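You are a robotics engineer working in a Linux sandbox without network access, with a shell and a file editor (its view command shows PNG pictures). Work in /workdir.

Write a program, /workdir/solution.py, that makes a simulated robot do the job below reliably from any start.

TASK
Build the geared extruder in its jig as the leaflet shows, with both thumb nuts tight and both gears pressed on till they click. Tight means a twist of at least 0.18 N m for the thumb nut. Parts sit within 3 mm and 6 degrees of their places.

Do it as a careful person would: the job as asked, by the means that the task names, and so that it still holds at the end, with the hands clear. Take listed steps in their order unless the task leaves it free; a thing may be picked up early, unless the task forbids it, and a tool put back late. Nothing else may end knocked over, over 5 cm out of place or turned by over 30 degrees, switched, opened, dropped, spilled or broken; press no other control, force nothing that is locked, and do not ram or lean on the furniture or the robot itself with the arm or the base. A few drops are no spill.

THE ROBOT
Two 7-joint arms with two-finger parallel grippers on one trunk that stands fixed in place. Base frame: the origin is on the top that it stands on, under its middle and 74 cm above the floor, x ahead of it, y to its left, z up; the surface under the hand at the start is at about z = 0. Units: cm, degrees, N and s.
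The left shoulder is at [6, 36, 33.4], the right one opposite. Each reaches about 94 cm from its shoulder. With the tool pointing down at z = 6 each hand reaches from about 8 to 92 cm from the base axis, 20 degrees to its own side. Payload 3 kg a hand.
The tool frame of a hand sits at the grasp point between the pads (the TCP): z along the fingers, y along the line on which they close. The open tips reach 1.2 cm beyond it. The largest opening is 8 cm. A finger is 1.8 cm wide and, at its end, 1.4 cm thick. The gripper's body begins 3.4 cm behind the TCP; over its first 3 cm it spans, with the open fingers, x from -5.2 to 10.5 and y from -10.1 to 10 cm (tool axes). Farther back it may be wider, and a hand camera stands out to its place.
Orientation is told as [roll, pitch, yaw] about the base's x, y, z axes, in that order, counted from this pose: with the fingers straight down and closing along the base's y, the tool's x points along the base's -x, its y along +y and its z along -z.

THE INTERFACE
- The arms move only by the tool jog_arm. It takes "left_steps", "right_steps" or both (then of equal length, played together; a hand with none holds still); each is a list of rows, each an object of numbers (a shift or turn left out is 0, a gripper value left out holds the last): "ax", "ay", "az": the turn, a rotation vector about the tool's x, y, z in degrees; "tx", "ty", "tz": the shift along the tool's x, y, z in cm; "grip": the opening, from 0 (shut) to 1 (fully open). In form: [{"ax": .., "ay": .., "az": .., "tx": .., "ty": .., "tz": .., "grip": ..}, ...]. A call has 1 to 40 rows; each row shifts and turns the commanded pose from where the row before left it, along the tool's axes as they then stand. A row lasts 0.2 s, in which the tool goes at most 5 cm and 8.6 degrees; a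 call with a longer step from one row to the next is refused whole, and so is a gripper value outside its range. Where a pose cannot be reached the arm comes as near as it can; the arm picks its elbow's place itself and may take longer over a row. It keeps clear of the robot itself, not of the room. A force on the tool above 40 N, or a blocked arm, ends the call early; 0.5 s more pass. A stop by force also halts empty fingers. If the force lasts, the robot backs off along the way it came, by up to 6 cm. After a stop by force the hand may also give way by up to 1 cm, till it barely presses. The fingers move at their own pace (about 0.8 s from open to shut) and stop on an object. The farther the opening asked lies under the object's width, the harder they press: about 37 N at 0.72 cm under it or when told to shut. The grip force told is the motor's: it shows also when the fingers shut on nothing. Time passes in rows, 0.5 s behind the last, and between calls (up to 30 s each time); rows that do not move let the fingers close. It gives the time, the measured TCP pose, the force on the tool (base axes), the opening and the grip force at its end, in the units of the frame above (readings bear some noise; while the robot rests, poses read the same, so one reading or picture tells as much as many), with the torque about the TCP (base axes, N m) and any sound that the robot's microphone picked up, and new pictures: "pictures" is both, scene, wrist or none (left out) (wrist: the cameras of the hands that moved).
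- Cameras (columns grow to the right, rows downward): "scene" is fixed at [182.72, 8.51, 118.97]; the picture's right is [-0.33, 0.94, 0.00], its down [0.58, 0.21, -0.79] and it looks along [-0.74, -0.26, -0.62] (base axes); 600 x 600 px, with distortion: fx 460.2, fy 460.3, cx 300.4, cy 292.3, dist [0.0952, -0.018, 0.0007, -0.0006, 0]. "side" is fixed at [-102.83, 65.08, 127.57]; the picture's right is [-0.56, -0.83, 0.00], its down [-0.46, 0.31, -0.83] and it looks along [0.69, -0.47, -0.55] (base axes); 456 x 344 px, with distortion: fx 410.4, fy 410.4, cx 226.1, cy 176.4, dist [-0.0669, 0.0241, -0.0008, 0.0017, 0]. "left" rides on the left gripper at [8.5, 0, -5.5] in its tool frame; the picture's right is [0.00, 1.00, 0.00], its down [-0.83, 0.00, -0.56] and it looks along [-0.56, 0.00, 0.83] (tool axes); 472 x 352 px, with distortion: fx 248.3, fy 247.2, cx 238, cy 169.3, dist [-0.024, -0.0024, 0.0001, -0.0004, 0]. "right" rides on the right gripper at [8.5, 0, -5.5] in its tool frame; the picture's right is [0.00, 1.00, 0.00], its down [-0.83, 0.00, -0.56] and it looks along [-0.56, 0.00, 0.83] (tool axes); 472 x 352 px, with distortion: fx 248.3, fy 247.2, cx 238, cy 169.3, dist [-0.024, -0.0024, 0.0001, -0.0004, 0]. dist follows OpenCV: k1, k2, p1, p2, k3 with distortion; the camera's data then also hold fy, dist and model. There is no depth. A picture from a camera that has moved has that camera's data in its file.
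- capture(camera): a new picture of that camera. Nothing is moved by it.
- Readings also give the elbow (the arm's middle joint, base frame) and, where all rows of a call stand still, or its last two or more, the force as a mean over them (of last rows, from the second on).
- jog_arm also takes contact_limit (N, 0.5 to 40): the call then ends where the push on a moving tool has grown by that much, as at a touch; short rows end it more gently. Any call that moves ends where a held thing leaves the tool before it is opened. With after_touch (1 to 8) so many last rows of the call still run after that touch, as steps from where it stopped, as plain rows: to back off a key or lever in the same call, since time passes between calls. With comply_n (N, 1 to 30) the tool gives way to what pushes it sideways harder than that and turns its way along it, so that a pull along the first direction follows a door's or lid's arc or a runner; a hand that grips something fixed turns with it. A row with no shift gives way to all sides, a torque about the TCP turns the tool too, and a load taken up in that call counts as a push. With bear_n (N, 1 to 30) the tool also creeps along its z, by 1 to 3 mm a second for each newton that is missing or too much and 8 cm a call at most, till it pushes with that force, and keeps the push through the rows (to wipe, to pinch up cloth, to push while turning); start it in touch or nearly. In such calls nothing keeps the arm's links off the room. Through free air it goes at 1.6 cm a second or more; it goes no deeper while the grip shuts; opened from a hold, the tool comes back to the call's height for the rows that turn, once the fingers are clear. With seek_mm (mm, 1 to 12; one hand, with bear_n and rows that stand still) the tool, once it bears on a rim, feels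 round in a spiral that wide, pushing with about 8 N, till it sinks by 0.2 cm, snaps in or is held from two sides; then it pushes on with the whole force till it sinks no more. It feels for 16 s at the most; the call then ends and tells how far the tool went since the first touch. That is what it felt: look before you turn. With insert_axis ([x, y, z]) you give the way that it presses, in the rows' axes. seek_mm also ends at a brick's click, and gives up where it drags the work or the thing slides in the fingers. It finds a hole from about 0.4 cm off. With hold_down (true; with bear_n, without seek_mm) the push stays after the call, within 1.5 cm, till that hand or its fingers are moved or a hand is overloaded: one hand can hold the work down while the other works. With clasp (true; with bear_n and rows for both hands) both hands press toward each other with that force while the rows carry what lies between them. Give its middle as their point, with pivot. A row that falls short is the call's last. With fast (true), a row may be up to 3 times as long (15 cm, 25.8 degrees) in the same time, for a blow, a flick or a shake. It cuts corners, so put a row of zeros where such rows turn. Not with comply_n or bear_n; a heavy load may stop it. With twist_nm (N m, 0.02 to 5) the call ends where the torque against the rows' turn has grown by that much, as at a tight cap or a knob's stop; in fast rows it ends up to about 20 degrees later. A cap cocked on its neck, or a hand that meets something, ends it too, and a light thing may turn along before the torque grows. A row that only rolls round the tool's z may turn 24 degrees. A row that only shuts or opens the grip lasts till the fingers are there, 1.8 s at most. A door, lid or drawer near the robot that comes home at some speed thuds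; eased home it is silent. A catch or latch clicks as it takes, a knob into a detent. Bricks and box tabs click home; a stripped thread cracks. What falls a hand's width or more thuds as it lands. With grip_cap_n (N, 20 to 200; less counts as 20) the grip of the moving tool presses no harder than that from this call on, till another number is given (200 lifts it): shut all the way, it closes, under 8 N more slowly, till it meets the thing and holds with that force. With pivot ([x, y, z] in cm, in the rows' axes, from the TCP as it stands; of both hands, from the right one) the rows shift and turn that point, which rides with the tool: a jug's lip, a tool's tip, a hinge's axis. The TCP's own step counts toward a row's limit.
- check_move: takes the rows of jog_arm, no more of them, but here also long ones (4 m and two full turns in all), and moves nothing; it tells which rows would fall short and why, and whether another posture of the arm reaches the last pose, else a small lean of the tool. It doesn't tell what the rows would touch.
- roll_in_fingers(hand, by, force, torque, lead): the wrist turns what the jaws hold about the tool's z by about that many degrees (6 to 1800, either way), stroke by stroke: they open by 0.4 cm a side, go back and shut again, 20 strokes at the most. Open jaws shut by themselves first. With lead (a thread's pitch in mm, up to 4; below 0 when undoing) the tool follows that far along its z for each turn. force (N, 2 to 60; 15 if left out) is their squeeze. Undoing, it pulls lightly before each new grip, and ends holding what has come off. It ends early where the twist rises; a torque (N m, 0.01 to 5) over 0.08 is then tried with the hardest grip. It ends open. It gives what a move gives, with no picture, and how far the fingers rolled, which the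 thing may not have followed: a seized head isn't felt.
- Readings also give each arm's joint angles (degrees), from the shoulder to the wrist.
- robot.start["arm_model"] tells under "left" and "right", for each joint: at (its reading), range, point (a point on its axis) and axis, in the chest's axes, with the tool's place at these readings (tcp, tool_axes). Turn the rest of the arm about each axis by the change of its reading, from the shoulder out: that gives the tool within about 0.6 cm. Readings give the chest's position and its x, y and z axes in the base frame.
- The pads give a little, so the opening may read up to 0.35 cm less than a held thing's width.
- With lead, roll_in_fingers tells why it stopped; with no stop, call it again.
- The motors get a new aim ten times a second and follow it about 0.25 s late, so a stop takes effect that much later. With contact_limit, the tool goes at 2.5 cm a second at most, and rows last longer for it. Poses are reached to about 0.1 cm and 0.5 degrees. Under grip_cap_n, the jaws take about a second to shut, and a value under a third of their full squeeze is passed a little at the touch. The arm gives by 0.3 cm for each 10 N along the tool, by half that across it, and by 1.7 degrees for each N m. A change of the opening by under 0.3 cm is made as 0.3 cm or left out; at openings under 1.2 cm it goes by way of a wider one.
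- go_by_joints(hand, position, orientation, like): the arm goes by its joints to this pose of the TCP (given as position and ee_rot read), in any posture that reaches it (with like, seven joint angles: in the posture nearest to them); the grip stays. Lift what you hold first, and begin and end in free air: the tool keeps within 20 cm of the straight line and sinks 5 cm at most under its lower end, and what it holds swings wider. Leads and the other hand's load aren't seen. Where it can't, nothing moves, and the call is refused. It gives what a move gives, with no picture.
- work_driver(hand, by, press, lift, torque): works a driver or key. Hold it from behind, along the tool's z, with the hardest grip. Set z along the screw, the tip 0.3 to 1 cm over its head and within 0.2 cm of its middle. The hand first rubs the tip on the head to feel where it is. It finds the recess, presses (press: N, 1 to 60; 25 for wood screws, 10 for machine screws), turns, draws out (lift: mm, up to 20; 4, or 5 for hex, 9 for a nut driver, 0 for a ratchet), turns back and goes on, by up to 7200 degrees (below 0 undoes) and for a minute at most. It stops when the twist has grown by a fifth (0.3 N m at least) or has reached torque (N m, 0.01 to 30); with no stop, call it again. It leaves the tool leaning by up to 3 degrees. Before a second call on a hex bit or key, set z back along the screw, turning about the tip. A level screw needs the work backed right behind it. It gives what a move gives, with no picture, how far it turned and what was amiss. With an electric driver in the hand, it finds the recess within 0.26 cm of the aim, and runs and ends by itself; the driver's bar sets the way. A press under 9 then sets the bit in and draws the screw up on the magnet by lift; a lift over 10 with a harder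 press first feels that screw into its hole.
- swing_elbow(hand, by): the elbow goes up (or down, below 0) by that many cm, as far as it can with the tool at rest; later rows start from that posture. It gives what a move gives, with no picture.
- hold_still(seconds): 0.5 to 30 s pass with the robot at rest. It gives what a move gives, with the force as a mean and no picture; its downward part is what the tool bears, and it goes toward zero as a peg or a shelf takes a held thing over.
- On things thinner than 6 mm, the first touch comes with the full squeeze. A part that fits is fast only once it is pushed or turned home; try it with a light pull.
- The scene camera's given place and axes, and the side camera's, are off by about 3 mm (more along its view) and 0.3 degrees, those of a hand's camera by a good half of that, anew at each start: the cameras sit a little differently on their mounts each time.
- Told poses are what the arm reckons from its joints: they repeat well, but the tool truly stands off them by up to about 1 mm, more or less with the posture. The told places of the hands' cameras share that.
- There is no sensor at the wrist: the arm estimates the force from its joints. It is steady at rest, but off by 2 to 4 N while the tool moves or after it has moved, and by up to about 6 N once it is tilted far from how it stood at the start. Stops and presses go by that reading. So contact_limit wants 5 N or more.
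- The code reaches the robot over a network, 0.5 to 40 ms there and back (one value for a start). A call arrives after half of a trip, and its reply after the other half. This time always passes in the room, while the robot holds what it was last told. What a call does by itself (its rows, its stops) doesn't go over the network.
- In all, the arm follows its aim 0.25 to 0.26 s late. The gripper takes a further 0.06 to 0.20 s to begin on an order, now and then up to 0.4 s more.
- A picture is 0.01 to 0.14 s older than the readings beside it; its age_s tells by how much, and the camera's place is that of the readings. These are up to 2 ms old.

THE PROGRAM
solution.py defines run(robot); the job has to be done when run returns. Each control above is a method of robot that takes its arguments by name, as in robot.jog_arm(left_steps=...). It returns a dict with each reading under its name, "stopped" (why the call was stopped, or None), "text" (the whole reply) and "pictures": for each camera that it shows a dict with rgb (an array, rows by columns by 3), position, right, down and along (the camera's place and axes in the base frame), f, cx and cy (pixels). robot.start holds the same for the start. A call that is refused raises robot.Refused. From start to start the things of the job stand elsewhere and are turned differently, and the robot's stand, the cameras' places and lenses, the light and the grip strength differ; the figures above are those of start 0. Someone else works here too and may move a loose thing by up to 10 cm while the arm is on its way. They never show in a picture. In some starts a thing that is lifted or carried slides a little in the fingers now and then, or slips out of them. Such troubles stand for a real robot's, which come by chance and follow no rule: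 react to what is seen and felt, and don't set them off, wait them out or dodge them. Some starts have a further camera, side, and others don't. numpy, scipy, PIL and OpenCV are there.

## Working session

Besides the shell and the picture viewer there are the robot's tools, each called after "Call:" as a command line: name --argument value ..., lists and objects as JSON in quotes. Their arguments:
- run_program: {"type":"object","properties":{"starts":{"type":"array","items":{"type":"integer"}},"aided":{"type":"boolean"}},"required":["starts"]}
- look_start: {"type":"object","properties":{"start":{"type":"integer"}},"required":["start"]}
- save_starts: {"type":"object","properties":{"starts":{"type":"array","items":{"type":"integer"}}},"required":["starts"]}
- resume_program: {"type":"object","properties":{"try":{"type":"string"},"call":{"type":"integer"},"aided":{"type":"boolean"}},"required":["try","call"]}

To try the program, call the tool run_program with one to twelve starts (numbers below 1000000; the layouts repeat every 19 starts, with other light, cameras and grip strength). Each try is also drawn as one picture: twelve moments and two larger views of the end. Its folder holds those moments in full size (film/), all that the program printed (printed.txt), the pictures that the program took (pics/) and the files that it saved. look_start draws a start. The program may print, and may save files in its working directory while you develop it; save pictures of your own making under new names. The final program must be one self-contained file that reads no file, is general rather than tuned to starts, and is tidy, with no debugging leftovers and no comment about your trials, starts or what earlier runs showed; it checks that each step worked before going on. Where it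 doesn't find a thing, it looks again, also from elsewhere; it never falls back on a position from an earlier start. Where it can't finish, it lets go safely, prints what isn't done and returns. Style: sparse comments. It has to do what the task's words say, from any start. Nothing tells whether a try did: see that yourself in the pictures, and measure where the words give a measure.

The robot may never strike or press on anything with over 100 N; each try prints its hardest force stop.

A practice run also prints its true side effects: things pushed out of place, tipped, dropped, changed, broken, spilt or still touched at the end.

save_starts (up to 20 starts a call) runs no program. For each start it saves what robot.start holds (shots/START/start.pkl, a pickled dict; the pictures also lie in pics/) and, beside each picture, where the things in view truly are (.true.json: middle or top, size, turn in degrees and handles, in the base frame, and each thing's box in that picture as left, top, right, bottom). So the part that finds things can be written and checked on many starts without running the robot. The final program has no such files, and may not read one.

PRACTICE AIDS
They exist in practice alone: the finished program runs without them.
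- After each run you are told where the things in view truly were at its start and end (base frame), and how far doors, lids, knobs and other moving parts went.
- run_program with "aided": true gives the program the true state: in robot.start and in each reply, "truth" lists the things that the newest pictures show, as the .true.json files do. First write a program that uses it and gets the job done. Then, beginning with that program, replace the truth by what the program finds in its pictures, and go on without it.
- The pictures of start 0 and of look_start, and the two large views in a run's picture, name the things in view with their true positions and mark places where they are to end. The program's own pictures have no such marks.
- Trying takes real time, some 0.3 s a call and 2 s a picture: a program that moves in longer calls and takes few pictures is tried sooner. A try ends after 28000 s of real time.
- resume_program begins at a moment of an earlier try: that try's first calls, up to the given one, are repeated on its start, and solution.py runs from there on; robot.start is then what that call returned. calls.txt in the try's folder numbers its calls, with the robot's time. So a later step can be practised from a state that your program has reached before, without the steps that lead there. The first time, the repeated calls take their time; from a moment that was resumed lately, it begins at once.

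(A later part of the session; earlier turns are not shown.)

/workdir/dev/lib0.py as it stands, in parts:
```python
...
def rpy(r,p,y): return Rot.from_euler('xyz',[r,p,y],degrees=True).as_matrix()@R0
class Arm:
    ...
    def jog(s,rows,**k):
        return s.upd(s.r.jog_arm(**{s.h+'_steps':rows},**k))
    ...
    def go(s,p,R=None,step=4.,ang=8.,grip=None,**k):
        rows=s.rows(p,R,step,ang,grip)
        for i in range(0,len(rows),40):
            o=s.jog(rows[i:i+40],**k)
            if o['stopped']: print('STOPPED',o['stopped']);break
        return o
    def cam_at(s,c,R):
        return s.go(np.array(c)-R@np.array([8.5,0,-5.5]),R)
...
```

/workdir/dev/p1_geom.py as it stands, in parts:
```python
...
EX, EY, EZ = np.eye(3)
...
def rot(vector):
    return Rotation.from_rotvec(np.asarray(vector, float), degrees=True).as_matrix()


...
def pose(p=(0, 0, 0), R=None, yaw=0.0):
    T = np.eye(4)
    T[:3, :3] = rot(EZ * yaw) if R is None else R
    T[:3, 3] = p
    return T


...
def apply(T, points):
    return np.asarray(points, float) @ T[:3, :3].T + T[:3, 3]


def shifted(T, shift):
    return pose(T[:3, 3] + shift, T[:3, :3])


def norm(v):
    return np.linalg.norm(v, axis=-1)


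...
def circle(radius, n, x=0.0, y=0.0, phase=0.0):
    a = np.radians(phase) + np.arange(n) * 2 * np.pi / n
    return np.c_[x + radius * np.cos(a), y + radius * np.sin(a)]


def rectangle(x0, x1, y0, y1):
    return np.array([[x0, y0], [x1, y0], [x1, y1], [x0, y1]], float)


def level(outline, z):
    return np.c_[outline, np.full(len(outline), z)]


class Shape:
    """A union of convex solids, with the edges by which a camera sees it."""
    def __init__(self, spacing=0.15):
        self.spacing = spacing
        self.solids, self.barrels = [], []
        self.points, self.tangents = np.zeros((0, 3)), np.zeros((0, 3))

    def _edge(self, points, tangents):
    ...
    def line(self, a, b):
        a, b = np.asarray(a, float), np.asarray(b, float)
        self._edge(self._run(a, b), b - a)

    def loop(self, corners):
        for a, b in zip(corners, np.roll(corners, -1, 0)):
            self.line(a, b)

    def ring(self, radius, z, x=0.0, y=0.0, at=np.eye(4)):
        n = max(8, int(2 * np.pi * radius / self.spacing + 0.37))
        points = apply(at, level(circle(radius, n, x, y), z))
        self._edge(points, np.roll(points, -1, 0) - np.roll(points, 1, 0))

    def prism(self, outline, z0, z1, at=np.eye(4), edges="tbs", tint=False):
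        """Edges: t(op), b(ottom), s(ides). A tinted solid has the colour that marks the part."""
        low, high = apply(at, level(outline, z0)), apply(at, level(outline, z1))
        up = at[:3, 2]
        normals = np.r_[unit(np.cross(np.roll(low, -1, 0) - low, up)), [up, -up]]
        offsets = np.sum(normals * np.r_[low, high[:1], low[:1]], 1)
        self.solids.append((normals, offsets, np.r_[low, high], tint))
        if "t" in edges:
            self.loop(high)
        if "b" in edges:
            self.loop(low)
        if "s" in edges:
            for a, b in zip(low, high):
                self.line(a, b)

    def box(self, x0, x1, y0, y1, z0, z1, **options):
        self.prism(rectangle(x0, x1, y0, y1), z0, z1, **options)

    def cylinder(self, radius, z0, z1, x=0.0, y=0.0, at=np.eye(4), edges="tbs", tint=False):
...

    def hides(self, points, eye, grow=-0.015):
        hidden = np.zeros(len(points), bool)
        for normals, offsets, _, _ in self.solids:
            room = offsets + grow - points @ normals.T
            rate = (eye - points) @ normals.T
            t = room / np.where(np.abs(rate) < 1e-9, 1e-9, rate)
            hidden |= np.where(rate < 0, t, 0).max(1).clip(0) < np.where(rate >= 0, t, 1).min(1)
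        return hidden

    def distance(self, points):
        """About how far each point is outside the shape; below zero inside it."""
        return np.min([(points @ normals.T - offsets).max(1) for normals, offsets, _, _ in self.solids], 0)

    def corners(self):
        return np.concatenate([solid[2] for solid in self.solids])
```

View /tmp/a.jpg

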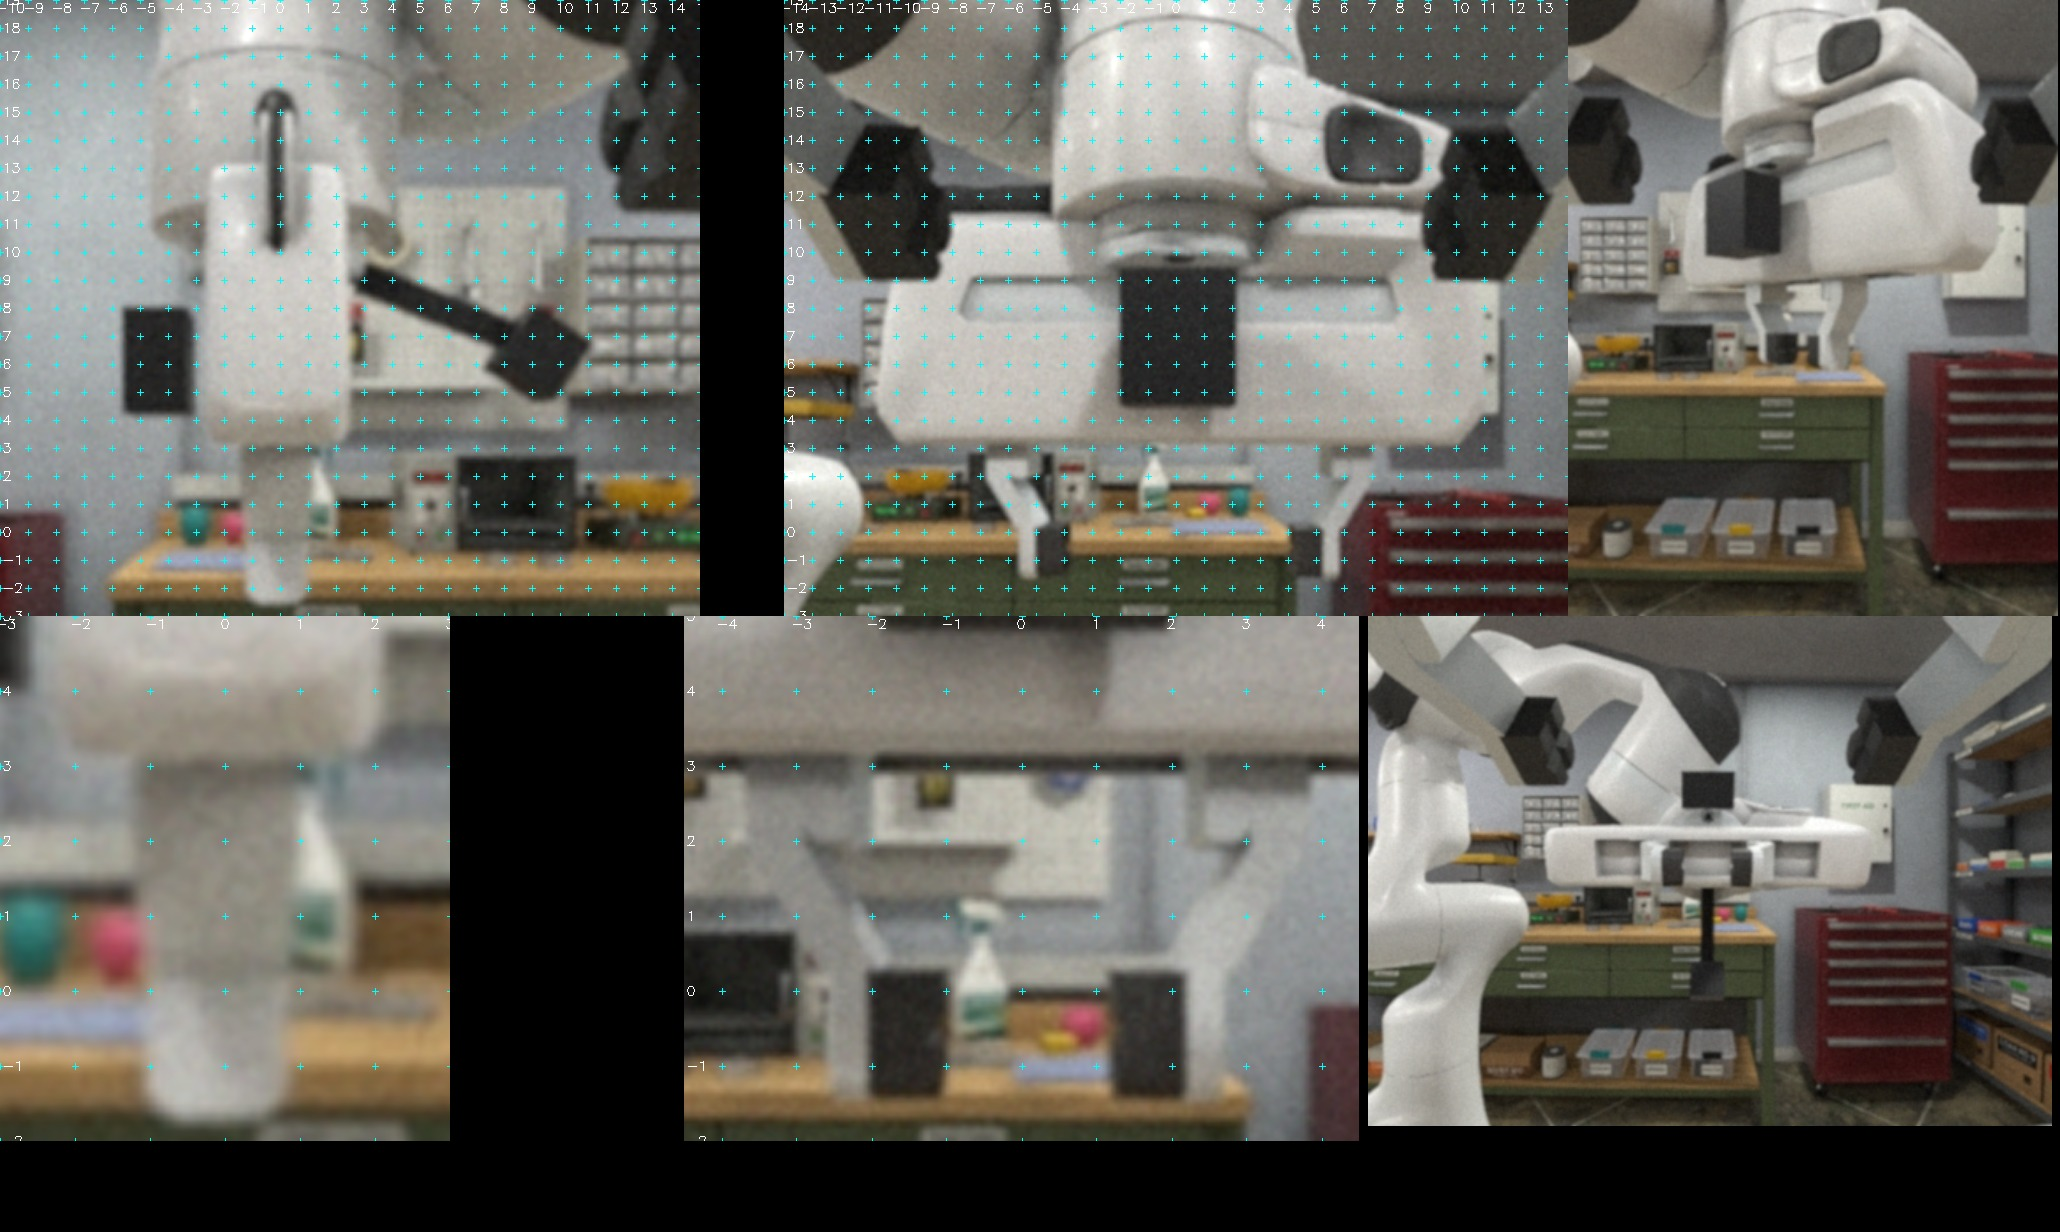

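```bash
cd /workdir
python3 - <<'E'
s=open('/workdir/dev/p1_geom.py').read()
i=s.index("    def hides(")
s=s[:i]+'''    def hides(self, points, eye, grow=-0.015):
        room = self.offsets + grow - points @ self.normals.T
        rate = (eye - points) @ self.normals.T
        t = room / np.where(np.abs(rate) < 1e-9, 1e-9, rate)
        enter = np.maximum.reduceat(np.where(rate <= -1e-9, t, 0), self.starts, 1)
        leave = np.minimum.reduceat(np.where(rate > -1e-9, t, 1), self.starts, 1)
        return (enter.clip(0) < leave.clip(None, 1)).any(1)

    def distance(self, points):
        """About how far each point is outside the shape; below zero inside it."""
        return np.maximum.reduceat(points @ self.normals.T - self.offsets, self.starts, -1).min(-1)

    def middle(self):
        return (self.corners.min(0) + self.corners.max(0)) / 2

    def radius(self):
        return norm(self.corners - self.middle()).max()

'''
s=s.replace('''        self.solids, self.barrels = [], []
        self.points, self.tangents = np.zeros((0, 3)), np.zeros((0, 3))
''','''        self.tinted, self.barrels, self.starts = [], [], []
        self.points = self.tangents = self.normals = self.corners = self.wire = np.zeros((0, 3))
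        self.offsets = np.zeros(0)
''')
s=s.replace('''        offsets = np.sum(normals * np.r_[low, high[:1], low[:1]], 1)
        self.solids.append((normals, offsets, np.r_[low, high], tint))
''','''        self.starts.append(len(self.normals))
        self.normals = np.r_[self.normals, normals]
        self.offsets = np.r_[self.offsets, np.sum(normals * np.r_[low, high[:1], low[:1]], 1)]
        self.corners = np.r_[self.corners, low, high]
        ends = zip(np.r_[high, high], np.r_[np.roll(high, 1, 0), low])
        self.wire = np.concatenate([self.wire] + [np.linspace(a, b, 2 + int(norm(b - a) / 0.4)) for a, b in ends])
        self.wire = self.wire[np.unique(np.round(self.wire / 0.15), axis=0, return_index=True)[1]]
        if tint:
            self.tinted.append(np.r_[low, high])
''')
open('/workdir/dev/p1_geom.py','w').write(s)
E
cat > dev/p2_kit.py <<'E'

# ---------------------------------------------------------------- the kit
# The kit's axes: origin under the frame's middle, x toward the motor's end, y toward FRONT.

BOARD = 0.8
DECK, POST_TOP, STUD_TOP, COVER_TOP = 2.1, 4.3, 5.65, 4.9
MOTOR_X, SHAFT_X, STUDS_X = 3.19, -1.31, (-6.52, 6.61)
PIVOT, SOCKET, IDLER_PIN = (-3.71, -2.1), (-1.81, 2.25), (0.35, 2.1)
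ALONG_X, ALONG_Y = pose(R=rot(EY * 90)), pose(R=rot(EX * -90))


def frame_shape():
    s = Shape(0.2)
    s.box(-7.77, 0.97, -2.96, 2.96, 0, DECK, edges="", tint=True)
    s.box(5.41, 7.77, -2.96, 2.96, 0, DECK, edges="", tint=True)
    for y in (-2.96, 2.21):
        s.box(0.9, 5.5, y, y + 0.75, 0, DECK, edges="", tint=True)
    s.box(0.9, 5.5, -2.3, 2.3, 0, 0.3, edges="", tint=True)
    s.loop(level(rectangle(-7.77, 7.77, -2.96, 2.96), DECK))
    s.loop(level(rectangle(0.97, 5.41, -2.21, 2.21), DECK))
    s.cylinder(1.495, DECK, 2.5, SHAFT_X, edges="t")
    s.ring(1.235, 2.5, SHAFT_X)
    x, y = SOCKET
    s.box(x - 0.93, x + 0.93, y - 0.73, y + 0.73, DECK, 2.61, edges="t")
    s.loop(level(rectangle(x - 0.77, x + 0.77, y - 0.57, y + 0.57), 2.61))
    for x in STUDS_X:
        s.cylinder(0.795, DECK, POST_TOP, x)
        s.cylinder(0.3, POST_TOP, STUD_TOP - 0.05, x, edges="s")
    s.cylinder(0.3, DECK, 3.3, *PIVOT, edges="ts")
    s.box(-7.27, -6.88, 1.2, 2.82, DECK, 3.16, edges="ts")
    for y in (1.24, 2.77):
        s.box(-6.88, -5.06, y - 0.08, y + 0.08, DECK, 2.51, edges="t")
    return s


def board_shape():
    s = Shape(0.5)
    s.box(-34, 34, -24.5, 9.5, -BOARD, 0, edges="t")
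    for x0, x1, y0, y1 in ((13.9, 19.1, -1.6, 3.6), (21.4, 23.6, -17.9, -16.1)):
        for wall in ((x0, x1, y0, y0 + 0.3), (x0, x1, y1 - 0.3, y1), (x0, x0 + 0.3, y0, y1), (x1 - 0.3, x1, y0, y1)):
            s.box(*wall, 0, 0.45, edges="t")
    s.box(21.2, 22.8, 0.3, 1.7, 0, 0.9, edges="t")
    for y in (3.2, -2.6):
        s.box(26.2, 29.6, y - 0.35, y + 0.35, 0, 0.8, edges="t")
    for x in (-4.4, 4.4):
        s.box(x - 0.4, x + 0.4, -17.8, -12.2, 0, 1.0, edges="t")
    for x in (-8.45, 6.1):
        for y in (-3.65, 1.6):
            s.box(x, x + 2.35, y, y + 2.05, 0, 0.7, edges="")
    s.cylinder(0.89, 0, 0.9, 16.5, -9)
    for x in (22.5, 28):
        s.cylinder(0.6, 0, 0.8, x, -9)
        s.cylinder(0.3, 0.8, 1.4, x, -9)
    for x, y in ((-23.5, 2), (-16.5, 2), (-16.5, -6), (-24, -14)):
        s.cylinder(0.28, 0, 0.6, x, y)
    return s


def leaflet_shape():
    """Origin at the middle of its lower edge; it leans back toward -y."""
    s = Shape(0.6)
    s.box(-21, 21, -29.7, 0, -0.4, 0, at=pose(R=rot(EX * -62)), edges="t")
    return s


def motor_shape():
    s = Shape()
    a, c = 2.09, 1.85
    outline = np.array([[a, -c], [a, c], [c, a], [-c, a], [-a, c], [-a, -c], [-c, -a], [c, -a]])
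    s.prism(outline, 0, 0.6, edges="b")
    s.prism(outline, 0.6, 3.2, edges="ts", tint=True)
    s.prism(outline, 3.2, 3.75, edges="t")
    s.cylinder(1.1, 3.75, 3.85, edges="t")
    s.cylinder(0.245, 3.85, 6.35, edges="ts")
    for x, y in rectangle(-1.55, 1.55, -1.55, 1.55):
        s.ring(0.13, 3.8, x, y)
    return s


def bearing_shape():
    s = Shape(0.12)
    s.cylinder(1.19, 0, 0.8)
    for z in (0, 0.8):
        s.tinted.append(level(circle(0.98, 16), z))
        for radius in (0.98, 0.6, 0.39):
            s.ring(radius, z)
    return s


def shaft_shape():
    s = Shape(0.1)
    s.cylinder(0.385, 0, 0.9, edges="bs")
    s.cylinder(0.6, 0.9, 1.9, tint=True)
    s.cylinder(0.385, 1.9, 4.8, edges="ts")
    return s


def idler_shape():
    s = Shape(0.12)
    s.box(-0.7, 0.7, -0.69, 6.4, 0, 0.8, tint=True)
    s.box(-0.7, 0.58, 5.3, 6.38, 0.8, 1.99, edges="ts", tint=True)
    s.cylinder(0.372, 0.8, 1.7, *IDLER_PIN)
    for z in (0, 0.8):
        s.ring(0.325, z)
    return s


def guide_shape():
    s = Shape(0.1)
    s.box(-0.7, 0.7, -0.5, 0.5, 0, 2.0, tint=True)
    fitting = shifted(ALONG_Y, EZ * 1.3)
    s.cylinder(0.42, 0.5, 1.12, at=fitting, edges="s")
    s.cylinder(0.32, 1.12, 1.6, at=fitting, edges="ts")
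    return s


def spring_shape():
    s = Shape(0.1)
    s.cylinder(0.6, -1.1, 1.1, at=ALONG_X, tint=True)
    return s


def cover_shape():
    s = Shape(0.2)
    s.box(-7.8, 7.8, -2.2, 2.2, 0, 0.6, tint=True)
    for x, radius in ((STUDS_X[0], 0.37), (STUDS_X[1], 0.37), (SHAFT_X, 0.47), (MOTOR_X, 1.2)):
        s.ring(radius, 0.6, x)
    return s


def nut_shape():
    s = Shape(0.12)
    s.cylinder(0.7, 0, 0.5, edges="bs", tint=True)
    s.cylinder(1.3, 0.5, 1.5, tint=True)
    for z in (0, 1.5):
        s.ring(0.32, z)
    return s


def gear_shape(teeth, root, tip, hub, bore):
    s = Shape(0.13)
    s.cylinder(root, 0, 1.0, edges="", tint=True)
    s.cylinder(hub, 1.0, 2.1, edges="ts", tint=True)
    for z in (0, 2.1):
        s.ring(bore, z)
    tooth = np.array([[root - 0.03, -0.19], [tip, -0.05], [tip, 0.05], [root - 0.03, 0.19]])
    for i in range(teeth):
        at = pose(yaw=360 * i / teeth)
        s.prism(tooth, 0, 1.0, at, edges="", tint=True)
        top = apply(at, level(tooth, 1.0))
        s.line(top[0], top[1])
        s.line(top[2], top[3])
    return s


def spins(n, axis=EZ):
    return [pose(R=rot(axis * 360 * i / n)) for i in range(n)]


class Kind:
    """A kind of part. A grip is (middle, closing axis, width, half sizes of the gripped faces, cost)."""

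    def __init__(self, name, shape, colour, period=360, yaws=24, alike=None, grips=(), fallen=()):
        self.name, self.shape, self.colour, self.grips = name, shape, colour, grips
        self.period, self.alike = period, alike or spins(1)
        self.upright = [rot(EZ * period * i / yaws) for i in range(yaws)]
        self.rests = [np.eye(3)] + [rot(turn) for turn in fallen]
        self.fallen = [S[:3, :3] @ rest for rest in self.rests[1:] for S in spins(24)]


ON_SIDE, OVER = EY * 90, EY * 180
FRAME = Kind("frame", frame_shape(), "grey", yaws=72)
KIT_BOARD = Kind("board", board_shape(), None)
LEAFLET = Kind("leaflet", leaflet_shape(), None)
MOTOR = Kind("motor", motor_shape(), "black", 90, 9, spins(4),
             [((0, 0, 2.8), EY, 4.2, (0.9, 0, 0.95), 0)], [ON_SIDE])
BEARING = Kind("bearing", bearing_shape(), "red", 0, 1,
               [S @ F for S in spins(24) for F in (pose(), pose(EZ * 0.8, rot(OVER)))],
               [((0, 0, 0.4), EY, 2.4, (0, 0, 0.4), 0)], [ON_SIDE])
SHAFT = Kind("drive shaft", shaft_shape(), "brass", 0, 1, spins(24),
             [((0, 0, 3.6), EY, 0.77, (0, 0, 0.9), 0)], [ON_SIDE])
IDLER = Kind("idler arm", idler_shape(), "red", 360, 36, None,
             [((0, 0, 0.4), EX, 1.4, (0, 0.7, 0.4), 0), ((0, 2.6, 0.4), EX, 1.4, (0, 0.9, 0.4), 0.3),
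              ((-0.06, 5.85, 1.4), EY, 1.1, (0.6, 0, 0.6), 1.5)], [ON_SIDE, -ON_SIDE, OVER])
GUIDE = Kind("filament guide", guide_shape(), "green", 360, 24, None,
             [((0, 0, 1.4), EX, 1.4, (0, 0.5, 0.6), 0), ((0, 0.55, 1.3), EY, 2.1, (0.3, 0, 0.3), 1.0)],
             [ON_SIDE, -ON_SIDE, EX * 90, OVER])
SPRING = Kind("spring", spring_shape(), "gold", 180, 18, [S @ F for S in spins(24, EX) for F in spins(2)],
              [((0, 0, 0), EX, 2.2, (0, 0.45, 0.45), 0), ((0, 0, 0), EY, 1.2, (0.9, 0, 0), 0)], [ON_SIDE])
COVER = Kind("cover plate", cover_shape(), "glass", 360, 72, None, [((0.6, 0, 0.3), EY, 4.4, (0.9, 0, 0.3), 0)])
NUT = Kind("thumb nut", nut_shape(), "black", 0, 1, spins(24),
           [((0, 0, 1.0), EY, 2.6, (0, 0, 0.5), 0)], [ON_SIDE, OVER])
PINION = Kind("small gear", gear_shape(11, 0.88, 1.28, 0.75, 0.26), "yellow", 360 / 11, 4, spins(22),
              [((0, 0, 1.55), EY, 1.5, (0, 0, 0.55), 0)], [ON_SIDE, OVER])
WHEEL = Kind("large gear", gear_shape(34, 3.17, 3.58, 1.2, 0.395), "orange", 360 / 34, 4, spins(34),
             [((0, 0, 1.55), EY, 2.4, (0, 0, 0.55), 0)], [OVER])


class Body:
    def __init__(self, kind, T):
        self.kind, self.shape, self.T = kind, kind.shape, T
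        self.seat = None  # its pose in the kit's axes, once it is built in

    def middle(self):
        return apply(self.T, self.shape.middle())

E
cat > dev/t4.py <<'E'
def run(robot):
    L=Arm(robot,'left');Rr=Arm(robot,'right')
    Rr.go([Rr.p[0],Rr.p[1],36]);Rr.go([35,-48,38])
    L.go([L.p[0],L.p[1],32])
    out=[]
    def shot(tag):
        o=L.jog([{}],pictures='wrist');out.append((tag,o['pictures']['left'],L.p,L.R,o.get('truth')))
    L.cam_at([40,0,42],rpy(0,20,0));shot('over')
    for x,t in ((69,15),(52,20),(34,20),(15,20)):
        L.cam_at([x,0,29],rpy(0,t,0));shot('survey')
    L.go([47,6,14],rpy(0,0,0))
    for y,t in ((0,25),(0,0),(-90,0),(-179,0)):
        R=rpy(0,t,y);L.cam_at(np.array([47,6,3])-R@np.array([-.56,0,.83])*17,R);shot('cal')
    pickle.dump(out,open('log.pkl','wb'))
E
cat dev/lib0.py dev/t4.py > solution.py; cat dev/p1_geom.py dev/p2_kit.py > /tmp/k.py; time python3 /tmp/k.py
```

```text
real	0m0.668s
user	0m0.596s
sys	0m0.108s
```

Call:
run_program --starts '[3,4,5,7,8,9,11,13,15,16]' --aided true

```text
start 3: the program ran to its end; ended at 30 s after 22 calls; force stops 0; side effects: none; picture: runs/005_start3/film.png
truly, at the start (base frame, cm): extruder motor middle [69.6, -15.2, 4.0], turned -33.0 degrees; sealed bearing middle [75.7, -3.0, 2.0], turned -180.0 degrees; drive shaft middle [64.2, -3.0, 3.4], turned 180.0 degrees; idler arm middle [79.3, 14.2, 1.8], turned 123.0 degrees; sealed bearing middle [70.2, -3.0, 2.0], turned -180.0 degrees; idler spring middle [56.0, 0.5, 1.4], turned 63.0 degrees; filament guide middle [46.0, -14.9, 1.8], turned -123.0 degrees; cover plate middle [47.7, -9.0, 2.1], turned -180.0 degrees; thumb nut middle [14.6, 10.9, 1.6], turned 42.0 degrees; thumb nut middle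 [24.2, -16.6, 1.6], turned -136.0 degrees; small gear middle [41.1, -3.1, 1.9], turned 45.0 degrees; large gear middle [13.5, -8.4, 1.8], turned 71.0 degrees; extruder leaflet middle [46.1, -30.7, 13.3], turned -178.0 degrees; extruder frame middle [47.7, 6.0, 3.6], turned -180.0 degrees; extruder kit board middle [47.7, -1.5, 1.0], turned -180.0 degrees; blue network lead middle [93.0, 12.8, 0.3]
truly, at the end (base frame, cm): extruder motor middle [69.6, -15.2, 4.0], turned -33.0 degrees; sealed bearing middle [75.7, -3.0, 2.0], turned -180.0 degrees; drive shaft middle [64.2, -3.0, 3.4], turned 180.0 degrees; idler arm middle [79.3, 14.2, 1.8], turned 123.0 degrees; sealed bearing middle [70.2, -3.0, 2.0], turned -180.0 degrees; idler spring middle [56.0, 0.5, 1.4], turned 63.0 degrees; filament guide middle [46.0, -14.9, 1.8], turned -123.0 degrees; cover plate middle [47.7, -9.0, 2.1], turned -180.0 degrees; thumb nut middle [14.6, 10.9, 1.6], turned 42.0 degrees; thumb nut middle [24.2, -16.6, 1.6], turned -136.0 degrees; small gear middle [41.1, -3.1, 1.9], turned 45.0 degrees; large gear middle [13.5, -8.4, 1.8], turned 71.0 degrees; extruder frame middle [47.7, 6.0, 3.6], turned -180.0 degrees; extruder kit board middle [47.7, -1.5, 1.0], turned -180.0 degrees; extruder leaflet middle [46.1, -30.7, 13.3], turned -178.0 degrees

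start 4: the program ran to its end; ended at 30 s after 22 calls; force stops 0; side effects: none; picture: runs/005_start4/film.png
truly, at the start (base frame, cm): extruder motor middle [59.5, -10.0, 4.0], turned 158.0 degrees; sealed bearing middle [75.7, -3.0, 2.0], turned -180.0 degrees; drive shaft middle [64.2, -3.0, 3.4], turned -180.0 degrees; idler arm middle [78.0, -15.2, 1.8], turned -130.0 degrees; sealed bearing middle [70.2, -3.0, 2.0], turned -180.0 degrees; idler spring middle [65.9, -11.0, 1.4], turned -15.0 degrees; filament guide middle [85.1, 0.3, 1.0], turned -64.0 degrees; cover plate middle [47.7, -9.0, 2.1], turned -180.0 degrees; thumb nut middle [32.1, 13.3, 1.6], turned 163.0 degrees; thumb nut middle [42.9, -14.6, 1.6], turned -97.0 degrees; small gear middle [19.8, -14.9, 1.9], turned -129.0 degrees; large gear middle [44.3, 14.9, 1.9], turned 16.0 degrees; extruder leaflet middle [44.4, -30.3, 13.3], turned 180.0 degrees; extruder frame middle [47.7, 6.0, 3.6], turned -180.0 degrees; extruder kit board middle [47.7, -1.5, 1.0], turned -180.0 degrees
truly, at the end (base frame, cm): extruder motor middle [59.5, -10.0, 4.0], turned 158.0 degrees; sealed bearing middle [75.7, -3.0, 2.0], turned -180.0 degrees; drive shaft middle [64.2, -3.0, 3.4], turned -180.0 degrees; idler arm middle [78.0, -15.2, 1.8], turned -130.0 degrees; sealed bearing middle [70.2, -3.0, 2.0], turned -180.0 degrees; idler spring middle [65.9, -11.0, 1.4], turned -15.0 degrees; filament guide middle [85.1, 0.3, 1.0], turned -64.0 degrees; cover plate middle [47.7, -9.0, 2.1], turned -180.0 degrees; thumb nut middle [32.1, 13.3, 1.6], turned 163.0 degrees; thumb nut middle [42.9, -14.6, 1.6], turned -97.0 degrees; small gear middle [19.8, -14.9, 1.9], turned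 -129.0 degrees; large gear middle [44.3, 14.9, 1.9], turned 16.0 degrees; extruder frame middle [47.7, 6.0, 3.6], turned -180.0 degrees; extruder kit board middle [47.7, -1.5, 1.0], turned -180.0 degrees; extruder leaflet middle [44.4, -30.3, 13.3], turned 180.0 degrees

start 5: the program ran to its end; ended at 32 s after 22 calls; force stops 0; side effects: none; picture: runs/005_start5/film.png
truly, at the start (base frame, cm): extruder motor middle [52.4, 15.0, 4.0], turned -69.0 degrees; sealed bearing middle [75.7, -3.0, 2.0], turned 180.0 degrees; drive shaft middle [64.2, -3.0, 3.4], turned 180.0 degrees; idler arm middle [84.8, 7.5, 1.2], turned -19.0 degrees; sealed bearing middle [70.2, -3.0, 2.0], turned 180.0 degrees; idler spring middle [66.1, 10.1, 1.7], turned -74.0 degrees; filament guide middle [65.5, -10.5, 1.8], turned -146.0 degrees; cover plate middle [47.7, -9.0, 2.1], turned -180.0 degrees; thumb nut middle [27.9, -1.3, 1.6], turned 172.0 degrees; thumb nut middle [37.9, 13.4, 1.6], turned -28.0 degrees; small gear middle [30.8, -8.0, 1.9], turned -78.0 degrees; large gear middle [18.2, 13.0, 1.9], turned -87.0 degrees; extruder leaflet middle [47.4, -29.9, 13.3], turned -179.0 degrees; extruder kit board middle [47.7, -1.5, 1.0], turned -180.0 degrees; extruder frame middle [47.7, 6.0, 3.6], turned -180.0 degrees
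truly, at the end (base frame, cm): extruder motor middle [52.4, 15.0, 4.0], turned -69.0 degrees; sealed bearing middle [75.7, -3.0, 2.0], turned 180.0 degrees; drive shaft middle [64.2, -3.0, 3.4], turned 180.0 degrees; idler arm middle [84.8, 7.5, 1.2], turned -19.0 degrees; sealed bearing middle [70.2, -3.0, 2.0], turned 180.0 degrees; idler spring middle [66.1, 10.1, 1.7], turned -74.0 degrees; filament guide middle [65.5, -10.5, 1.8], turned -146.0 degrees; cover plate middle [47.7, -9.0, 2.1], turned -180.0 degrees; thumb nut middle [27.9, -1.3, 1.6], turned 172.0 degrees; thumb nut middle [37.9, 13.4, 1.6], turned -28.0 degrees; small gear middle [30.8, -8.0, 1.9], turned -78.0 degrees; large gear middle [18.2, 13.0, 1.9], turned -87.0 degrees; extruder frame middle [47.7, 6.0, 3.6], turned -180.0 degrees; extruder kit board middle [47.7, -1.5, 1.0], turned -180.0 degrees; extruder leaflet middle [47.4, -29.9, 13.3], turned -179.0 degrees

start 7: the program ran to its end; ended at 31 s after 22 calls; force stops 0; side effects: none; picture: runs/005_start7/film.png
truly, at the start (base frame, cm): extruder motor middle [84.6, -7.0, 3.6], turned 152.0 degrees; sealed bearing middle [75.7, -3.0, 2.0], turned 180.0 degrees; drive shaft middle [64.2, -3.0, 3.4], turned 180.0 degrees; idler arm middle [63.2, -9.7, 1.8], turned -167.0 degrees; sealed bearing middle [70.2, -3.0, 2.0], turned 180.0 degrees; idler spring middle [43.6, 0.1, 1.4], turned -131.0 degrees; filament guide middle [55.4, 13.5, 1.8], turned 105.0 degrees; cover plate middle [47.7, -9.0, 2.1], turned 180.0 degrees; thumb nut middle [58.3, -6.4, 1.6], turned 103.0 degrees; thumb nut middle [35.8, 1.2, 1.6], turned -91.0 degrees; small gear middle [35.8, -17.0, 1.9], turned -175.0 degrees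; large gear middle [17.8, 12.5, 1.9], turned 15.0 degrees; extruder leaflet middle [45.7, -31.0, 13.3], turned -180.0 degrees; extruder kit board middle [47.7, -1.5, 1.0], turned 180.0 degrees; extruder frame middle [47.7, 6.0, 3.6], turned 180.0 degrees
truly, at the end (base frame, cm): extruder motor middle [84.6, -7.0, 3.6], turned 152.0 degrees; sealed bearing middle [75.7, -3.0, 2.0], turned 180.0 degrees; drive shaft middle [64.2, -3.0, 3.4], turned 180.0 degrees; idler arm middle [63.2, -9.7, 1.8], turned -167.0 degrees; sealed bearing middle [70.2, -3.0, 2.0], turned 180.0 degrees; idler spring middle [43.6, 0.1, 1.4], turned -131.0 degrees; filament guide middle [55.4, 13.5, 1.8], turned 105.0 degrees; cover plate middle [47.7, -9.0, 2.1], turned 180.0 degrees; thumb nut middle [58.3, -6.4, 1.6], turned 103.0 degrees; thumb nut middle [35.8, 1.2, 1.6], turned -91.0 degrees; small gear middle [35.8, -17.0, 1.9], turned -175.0 degrees; large gear middle [17.8, 12.5, 1.9], turned 15.0 degrees; extruder frame middle [47.7, 6.0, 3.6], turned 180.0 degrees; extruder kit board middle [47.7, -1.5, 1.0], turned 180.0 degrees; extruder leaflet middle [45.7, -31.0, 13.3], turned -180.0 degrees

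start 8: the program ran to its end; ended at 32 s after 22 calls; force stops 0; side effects: none; picture: runs/005_start8/film.png
truly, at the start (base frame, cm): extruder motor middle [78.6, 11.4, 4.0], turned 132.0 degrees; sealed bearing middle [75.7, -3.0, 2.0], turned 180.0 degrees; drive shaft middle [64.2, -3.0, 3.4], turned 180.0 degrees; idler arm middle [85.2, -4.9, 1.0], turned 3.0 degrees; sealed bearing middle [70.2, -3.0, 2.0], turned 180.0 degrees; idler spring middle [45.8, 11.0, 1.4], turned 175.0 degrees; filament guide middle [54.7, -3.8, 1.8], turned -39.0 degrees; cover plate middle [47.7, -9.0, 2.1], turned -180.0 degrees; thumb nut middle [37.2, -13.2, 1.6], turned 0.0 degrees; thumb nut middle [38.4, -2.1, 1.6], turned -145.0 degrees; large gear middle [17.1, 2.8, 1.9], turned 166.0 degrees; extruder leaflet middle [46.3, -31.0, 13.3], turned 179.0 degrees; extruder kit board middle [47.7, -1.5, 1.0], turned -180.0 degrees; extruder frame middle [47.7, 6.0, 3.6], turned -180.0 degrees
truly, at the end (base frame, cm): extruder motor middle [78.6, 11.4, 4.0], turned 132.0 degrees; sealed bearing middle [75.7, -3.0, 2.0], turned 180.0 degrees; drive shaft middle [64.2, -3.0, 3.4], turned 180.0 degrees; idler arm middle [85.2, -4.9, 1.0], turned 3.0 degrees; sealed bearing middle [70.2, -3.0, 2.0], turned 180.0 degrees; idler spring middle [45.8, 11.0, 1.4], turned 175.0 degrees; filament guide middle [54.7, -3.8, 1.8], turned -39.0 degrees; cover plate middle [47.7, -9.0, 2.1], turned -180.0 degrees; thumb nut middle [37.2, -13.2, 1.6], turned 0.0 degrees; thumb nut middle [38.4, -2.1, 1.6], turned -145.0 degrees; small gear middle [39.1, 13.8, 1.9], turned 11.0 degrees; large gear middle [17.1, 2.8, 1.9], turned 166.0 degrees; extruder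 frame middle [47.7, 6.0, 3.6], turned -180.0 degrees; extruder kit board middle [47.7, -1.5, 1.0], turned -180.0 degrees; extruder leaflet middle [46.3, -31.0, 13.3], turned 179.0 degrees

start 9: the program ran to its end; ended at 32 s after 22 calls; force stops 0; side effects: none; picture: runs/005_start9/film.png
truly, at the start (base frame, cm): extruder motor middle [57.3, -2.7, 4.0], turned 100.0 degrees; sealed bearing middle [75.7, -3.0, 2.0], turned -180.0 degrees; drive shaft middle [64.2, -3.0, 3.4], turned 180.0 degrees; idler arm middle [85.0, -7.1, 1.0], turned -162.0 degrees; sealed bearing middle [70.2, -3.0, 2.0], turned -180.0 degrees; idler spring middle [76.5, 0.5, 1.4], turned 163.0 degrees; filament guide middle [80.3, 8.5, 1.8], turned 59.0 degrees; cover plate middle [47.7, -9.0, 2.1], turned -180.0 degrees; thumb nut middle [35.3, -8.7, 1.6], turned 169.0 degrees; thumb nut middle [37.9, -1.2, 1.6], turned -80.0 degrees; small gear middle [43.7, 13.6, 1.9], turned 4.0 degrees; large gear middle [16.6, 11.2, 1.9], turned -84.0 degrees; extruder leaflet middle [44.9, -31.1, 13.3], turned -180.0 degrees; extruder frame middle [47.7, 6.0, 3.6], turned -180.0 degrees; extruder kit board middle [47.7, -1.5, 1.0], turned -180.0 degrees
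truly, at the end (base frame, cm): extruder motor middle [57.3, -2.7, 4.0], turned 100.0 degrees; sealed bearing middle [75.7, -3.0, 2.0], turned -180.0 degrees; drive shaft middle [64.2, -3.0, 3.4], turned 180.0 degrees; idler arm middle [85.0, -7.1, 1.0], turned -162.0 degrees; sealed bearing middle [70.2, -3.0, 2.0], turned -180.0 degrees; idler spring middle [76.5, 0.5, 1.4], turned 163.0 degrees; filament guide middle [80.3, 8.5, 1.8], turned 59.0 degrees; cover plate middle [47.7, -9.0, 2.1], turned -180.0 degrees; thumb nut middle [35.3, -8.7, 1.6], turned 169.0 degrees; thumb nut middle [37.9, -1.2, 1.6], turned -80.0 degrees; small gear middle [43.7, 13.6, 1.9], turned 4.0 degrees; large gear middle [16.6, 11.2, 1.9], turned -84.0 degrees; extruder frame middle [47.7, 6.0, 3.6], turned -180.0 degrees; extruder kit board middle [47.7, -1.5, 1.0], turned -180.0 degrees; extruder leaflet middle [44.9, -31.1, 13.3], turned -180.0 degrees

start 11: the program ran to its end; ended at 34 s after 22 calls; force stops 0; side effects: none; picture: runs/005_start11/film.png
truly, at the start (base frame, cm): extruder motor middle [69.3, 12.9, 4.0], turned 147.0 degrees; sealed bearing middle [75.7, -3.0, 2.0], turned 180.0 degrees; drive shaft middle [64.2, -3.0, 3.4], turned 180.0 degrees; idler arm middle [57.4, 12.8, 1.8], turned -119.0 degrees; sealed bearing middle [70.2, -3.0, 2.0], turned 180.0 degrees; idler spring middle [83.3, -1.3, 0.6], turned 91.0 degrees; filament guide middle [52.2, -2.2, 1.8], turned -104.0 degrees; cover plate middle [47.7, -9.0, 2.1], turned -180.0 degrees; thumb nut middle [27.4, -15.3, 1.6], turned -144.0 degrees; thumb nut middle [28.0, -4.4, 1.6], turned 76.0 degrees; small gear middle [22.7, 1.1, 1.9], turned 70.0 degrees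; large gear middle [14.1, 2.9, 1.9], turned -81.0 degrees; extruder leaflet middle [47.3, -30.4, 13.3], turned -178.0 degrees; extruder kit board middle [47.7, -1.5, 1.0], turned -180.0 degrees; extruder frame middle [47.7, 6.0, 3.6], turned -180.0 degrees; white network lead middle [93.0, 6.0, 0.3]
truly, at the end (base frame, cm): extruder motor middle [69.3, 12.9, 4.0], turned 147.0 degrees; sealed bearing middle [75.7, -3.0, 2.0], turned 180.0 degrees; drive shaft middle [64.2, -3.0, 3.4], turned 180.0 degrees; idler arm middle [57.4, 12.8, 1.8], turned -119.0 degrees; sealed bearing middle [70.2, -3.0, 2.0], turned 180.0 degrees; idler spring middle [83.3, -1.3, 0.6], turned 91.0 degrees; filament guide middle [52.2, -2.2, 1.8], turned -104.0 degrees; cover plate middle [47.7, -9.0, 2.1], turned -180.0 degrees; thumb nut middle [27.4, -15.3, 1.6], turned -144.0 degrees; thumb nut middle [28.0, -4.4, 1.6], turned 76.0 degrees; small gear middle [22.7, 1.1, 1.9], turned 70.0 degrees; large gear middle [14.1, 2.9, 1.9], turned -81.0 degrees; extruder frame middle [47.7, 6.0, 3.6], turned -180.0 degrees; extruder kit board middle [47.7, -1.5, 1.0], turned -180.0 degrees; extruder leaflet middle [47.3, -30.4, 13.3], turned -178.0 degrees

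start 13: the program ran to its end; ended at 31 s after 22 calls; force stops 0; side effects: none; picture: runs/005_start13/film.png
truly, at the start (base frame, cm): extruder motor middle [55.3, 13.9, 4.0], turned 0.0 degrees; sealed bearing middle [70.7, -3.0, 2.0], turned 180.0 degrees; drive shaft middle [59.2, -3.0, 3.4], turned 180.0 degrees; idler arm middle [76.1, 13.4, 1.8], turned -131.0 degrees; sealed bearing middle [65.2, -3.0, 2.0], turned 180.0 degrees; idler spring middle [79.8, 5.3, 0.9], turned -177.0 degrees; filament guide middle [66.1, -7.0, 1.8], turned 10.0 degrees; cover plate middle [42.7, -9.0, 2.1], turned -180.0 degrees; thumb nut middle [47.8, -3.0, 1.6], turned 166.0 degrees; thumb nut middle [27.3, 14.8, 1.6], turned 162.0 degrees; small gear middle [18.7, -15.8, 1.9], turned -104.0 degrees; large gear middle [10.0, 7.5, 1.9], turned -107.0 degrees; extruder leaflet middle [42.1, -31.1, 13.3], turned -178.0 degrees; extruder kit board middle [42.7, -1.5, 1.0], turned -180.0 degrees; extruder frame middle [42.7, 6.0, 3.6], turned -180.0 degrees
truly, at the end (base frame, cm): extruder motor middle [55.3, 13.9, 4.0], turned 0.0 degrees; sealed bearing middle [70.7, -3.0, 2.0], turned 180.0 degrees; drive shaft middle [59.2, -3.0, 3.4], turned 180.0 degrees; idler arm middle [76.1, 13.4, 1.8], turned -131.0 degrees; sealed bearing middle [65.2, -3.0, 2.0], turned 180.0 degrees; idler spring middle [79.8, 5.3, 0.9], turned -177.0 degrees; filament guide middle [66.1, -7.0, 1.8], turned 10.0 degrees; cover plate middle [42.7, -9.0, 2.1], turned -180.0 degrees; thumb nut middle [47.8, -3.0, 1.6], turned 166.0 degrees; thumb nut middle [27.3, 14.8, 1.6], turned 162.0 degrees; small gear middle [18.7, -15.8, 1.9], turned -104.0 degrees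; large gear middle [10.0, 7.5, 1.9], turned -107.0 degrees; extruder frame middle [42.7, 6.0, 3.6], turned -180.0 degrees; extruder kit board middle [42.7, -1.5, 1.0], turned -180.0 degrees; extruder leaflet middle [42.1, -31.1, 13.3], turned -178.0 degrees; white network lead middle [88.0, 6.0, 0.3]

start 15: the program ran to its end; ended at 34 s after 22 calls; force stops 0; side effects: none; picture: runs/005_start15/film.png
truly, at the start (base frame, cm): extruder motor middle [40.7, -1.3, 4.0], turned -176.0 degrees; sealed bearing middle [75.7, -3.0, 2.0], turned 180.0 degrees; drive shaft middle [64.2, -3.0, 3.4], turned 180.0 degrees; idler arm middle [73.1, 10.1, 2.0], turned -32.0 degrees; sealed bearing middle [70.2, -3.0, 2.0], turned 180.0 degrees; idler spring middle [65.5, 7.0, 1.4], turned -72.0 degrees; filament guide middle [66.0, -7.8, 1.8], turned 56.0 degrees; cover plate middle [47.7, -9.0, 2.1], turned -180.0 degrees; thumb nut middle [20.4, -15.3, 1.6], turned -149.0 degrees; thumb nut middle [56.6, 12.9, 1.6], turned -156.0 degrees; small gear middle [49.0, -15.0, 1.9], turned 93.0 degrees; large gear middle [20.3, -6.1, 1.9], turned 170.0 degrees; extruder leaflet middle [45.2, -31.1, 13.3], turned 178.0 degrees; extruder frame middle [47.7, 6.0, 3.6], turned -180.0 degrees; extruder kit board middle [47.7, -1.5, 1.0], turned -180.0 degrees
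truly, at the end (base frame, cm): extruder motor middle [40.7, -1.3, 4.0], turned -176.0 degrees; sealed bearing middle [75.7, -3.0, 2.0], turned 180.0 degrees; drive shaft middle [64.2, -3.0, 3.4], turned 180.0 degrees; idler arm middle [73.1, 10.1, 2.0], turned -32.0 degrees; sealed bearing middle [70.2, -3.0, 2.0], turned 180.0 degrees; idler spring middle [65.5, 7.0, 1.4], turned -72.0 degrees; filament guide middle [66.0, -7.8, 1.8], turned 56.0 degrees; cover plate middle [47.7, -9.0, 2.1], turned -180.0 degrees; thumb nut middle [20.4, -15.3, 1.6], turned -149.0 degrees; thumb nut middle [56.6, 12.9, 1.6], turned -156.0 degrees; small gear middle [49.0, -15.0, 1.9], turned 93.0 degrees; large gear middle [20.3, -6.1, 1.9], turned 170.0 degrees; extruder frame middle [47.7, 6.0, 3.6], turned -180.0 degrees; extruder kit board middle [47.7, -1.5, 1.0], turned -180.0 degrees; extruder leaflet middle [45.2, -31.1, 13.3], turned 178.0 degrees

start 16: the program ran to its end; ended at 30 s after 22 calls; force stops 0; side effects: none; picture: runs/005_start16/film.png
truly, at the start (base frame, cm): extruder motor middle [41.6, 14.9, 4.0], turned -174.0 degrees; sealed bearing middle [75.7, -3.0, 2.0], turned -180.0 degrees; drive shaft middle [64.2, -3.0, 3.4], turned -180.0 degrees; idler arm middle [75.0, -19.4, 1.6], turned -60.0 degrees; sealed bearing middle [70.2, -3.0, 2.0], turned -180.0 degrees; idler spring middle [63.3, 1.6, 1.4], turned 30.0 degrees; filament guide middle [71.3, 11.1, 1.8], turned 128.0 degrees; cover plate middle [47.7, -9.0, 2.1], turned -180.0 degrees; thumb nut middle [34.1, 12.6, 1.6], turned 84.0 degrees; thumb nut middle [15.9, 1.1, 1.6], turned 122.0 degrees; small gear middle [27.9, 2.0, 1.9], turned 13.0 degrees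; large gear middle [26.8, -13.2, 1.9], turned 176.0 degrees; extruder leaflet middle [49.1, -31.5, 13.3], turned -179.0 degrees; extruder kit board middle [47.7, -1.5, 1.0], turned -180.0 degrees; extruder frame middle [47.7, 6.0, 3.6], turned -180.0 degrees
truly, at the end (base frame, cm): extruder motor middle [41.6, 14.9, 4.0], turned -174.0 degrees; sealed bearing middle [75.7, -3.0, 2.0], turned -180.0 degrees; drive shaft middle [64.2, -3.0, 3.4], turned -180.0 degrees; idler arm middle [75.0, -19.4, 1.6], turned -60.0 degrees; sealed bearing middle [70.2, -3.0, 2.0], turned -180.0 degrees; idler spring middle [63.3, 1.6, 1.4], turned 30.0 degrees; filament guide middle [71.3, 11.1, 1.8], turned 128.0 degrees; cover plate middle [47.7, -9.0, 2.1], turned -180.0 degrees; thumb nut middle [34.1, 12.6, 1.6], turned 84.0 degrees; thumb nut middle [15.9, 1.1, 1.6], turned 122.0 degrees; small gear middle [27.9, 2.0, 1.9], turned 13.0 degrees; large gear middle [26.8, -13.2, 1.9], turned 176.0 degrees; extruder frame middle [47.7, 6.0, 3.6], turned -180.0 degrees; extruder kit board middle [47.7, -1.5, 1.0], turned -180.0 degrees; extruder leaflet middle [49.1, -31.5, 13.3], turned -179.0 degrees
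```

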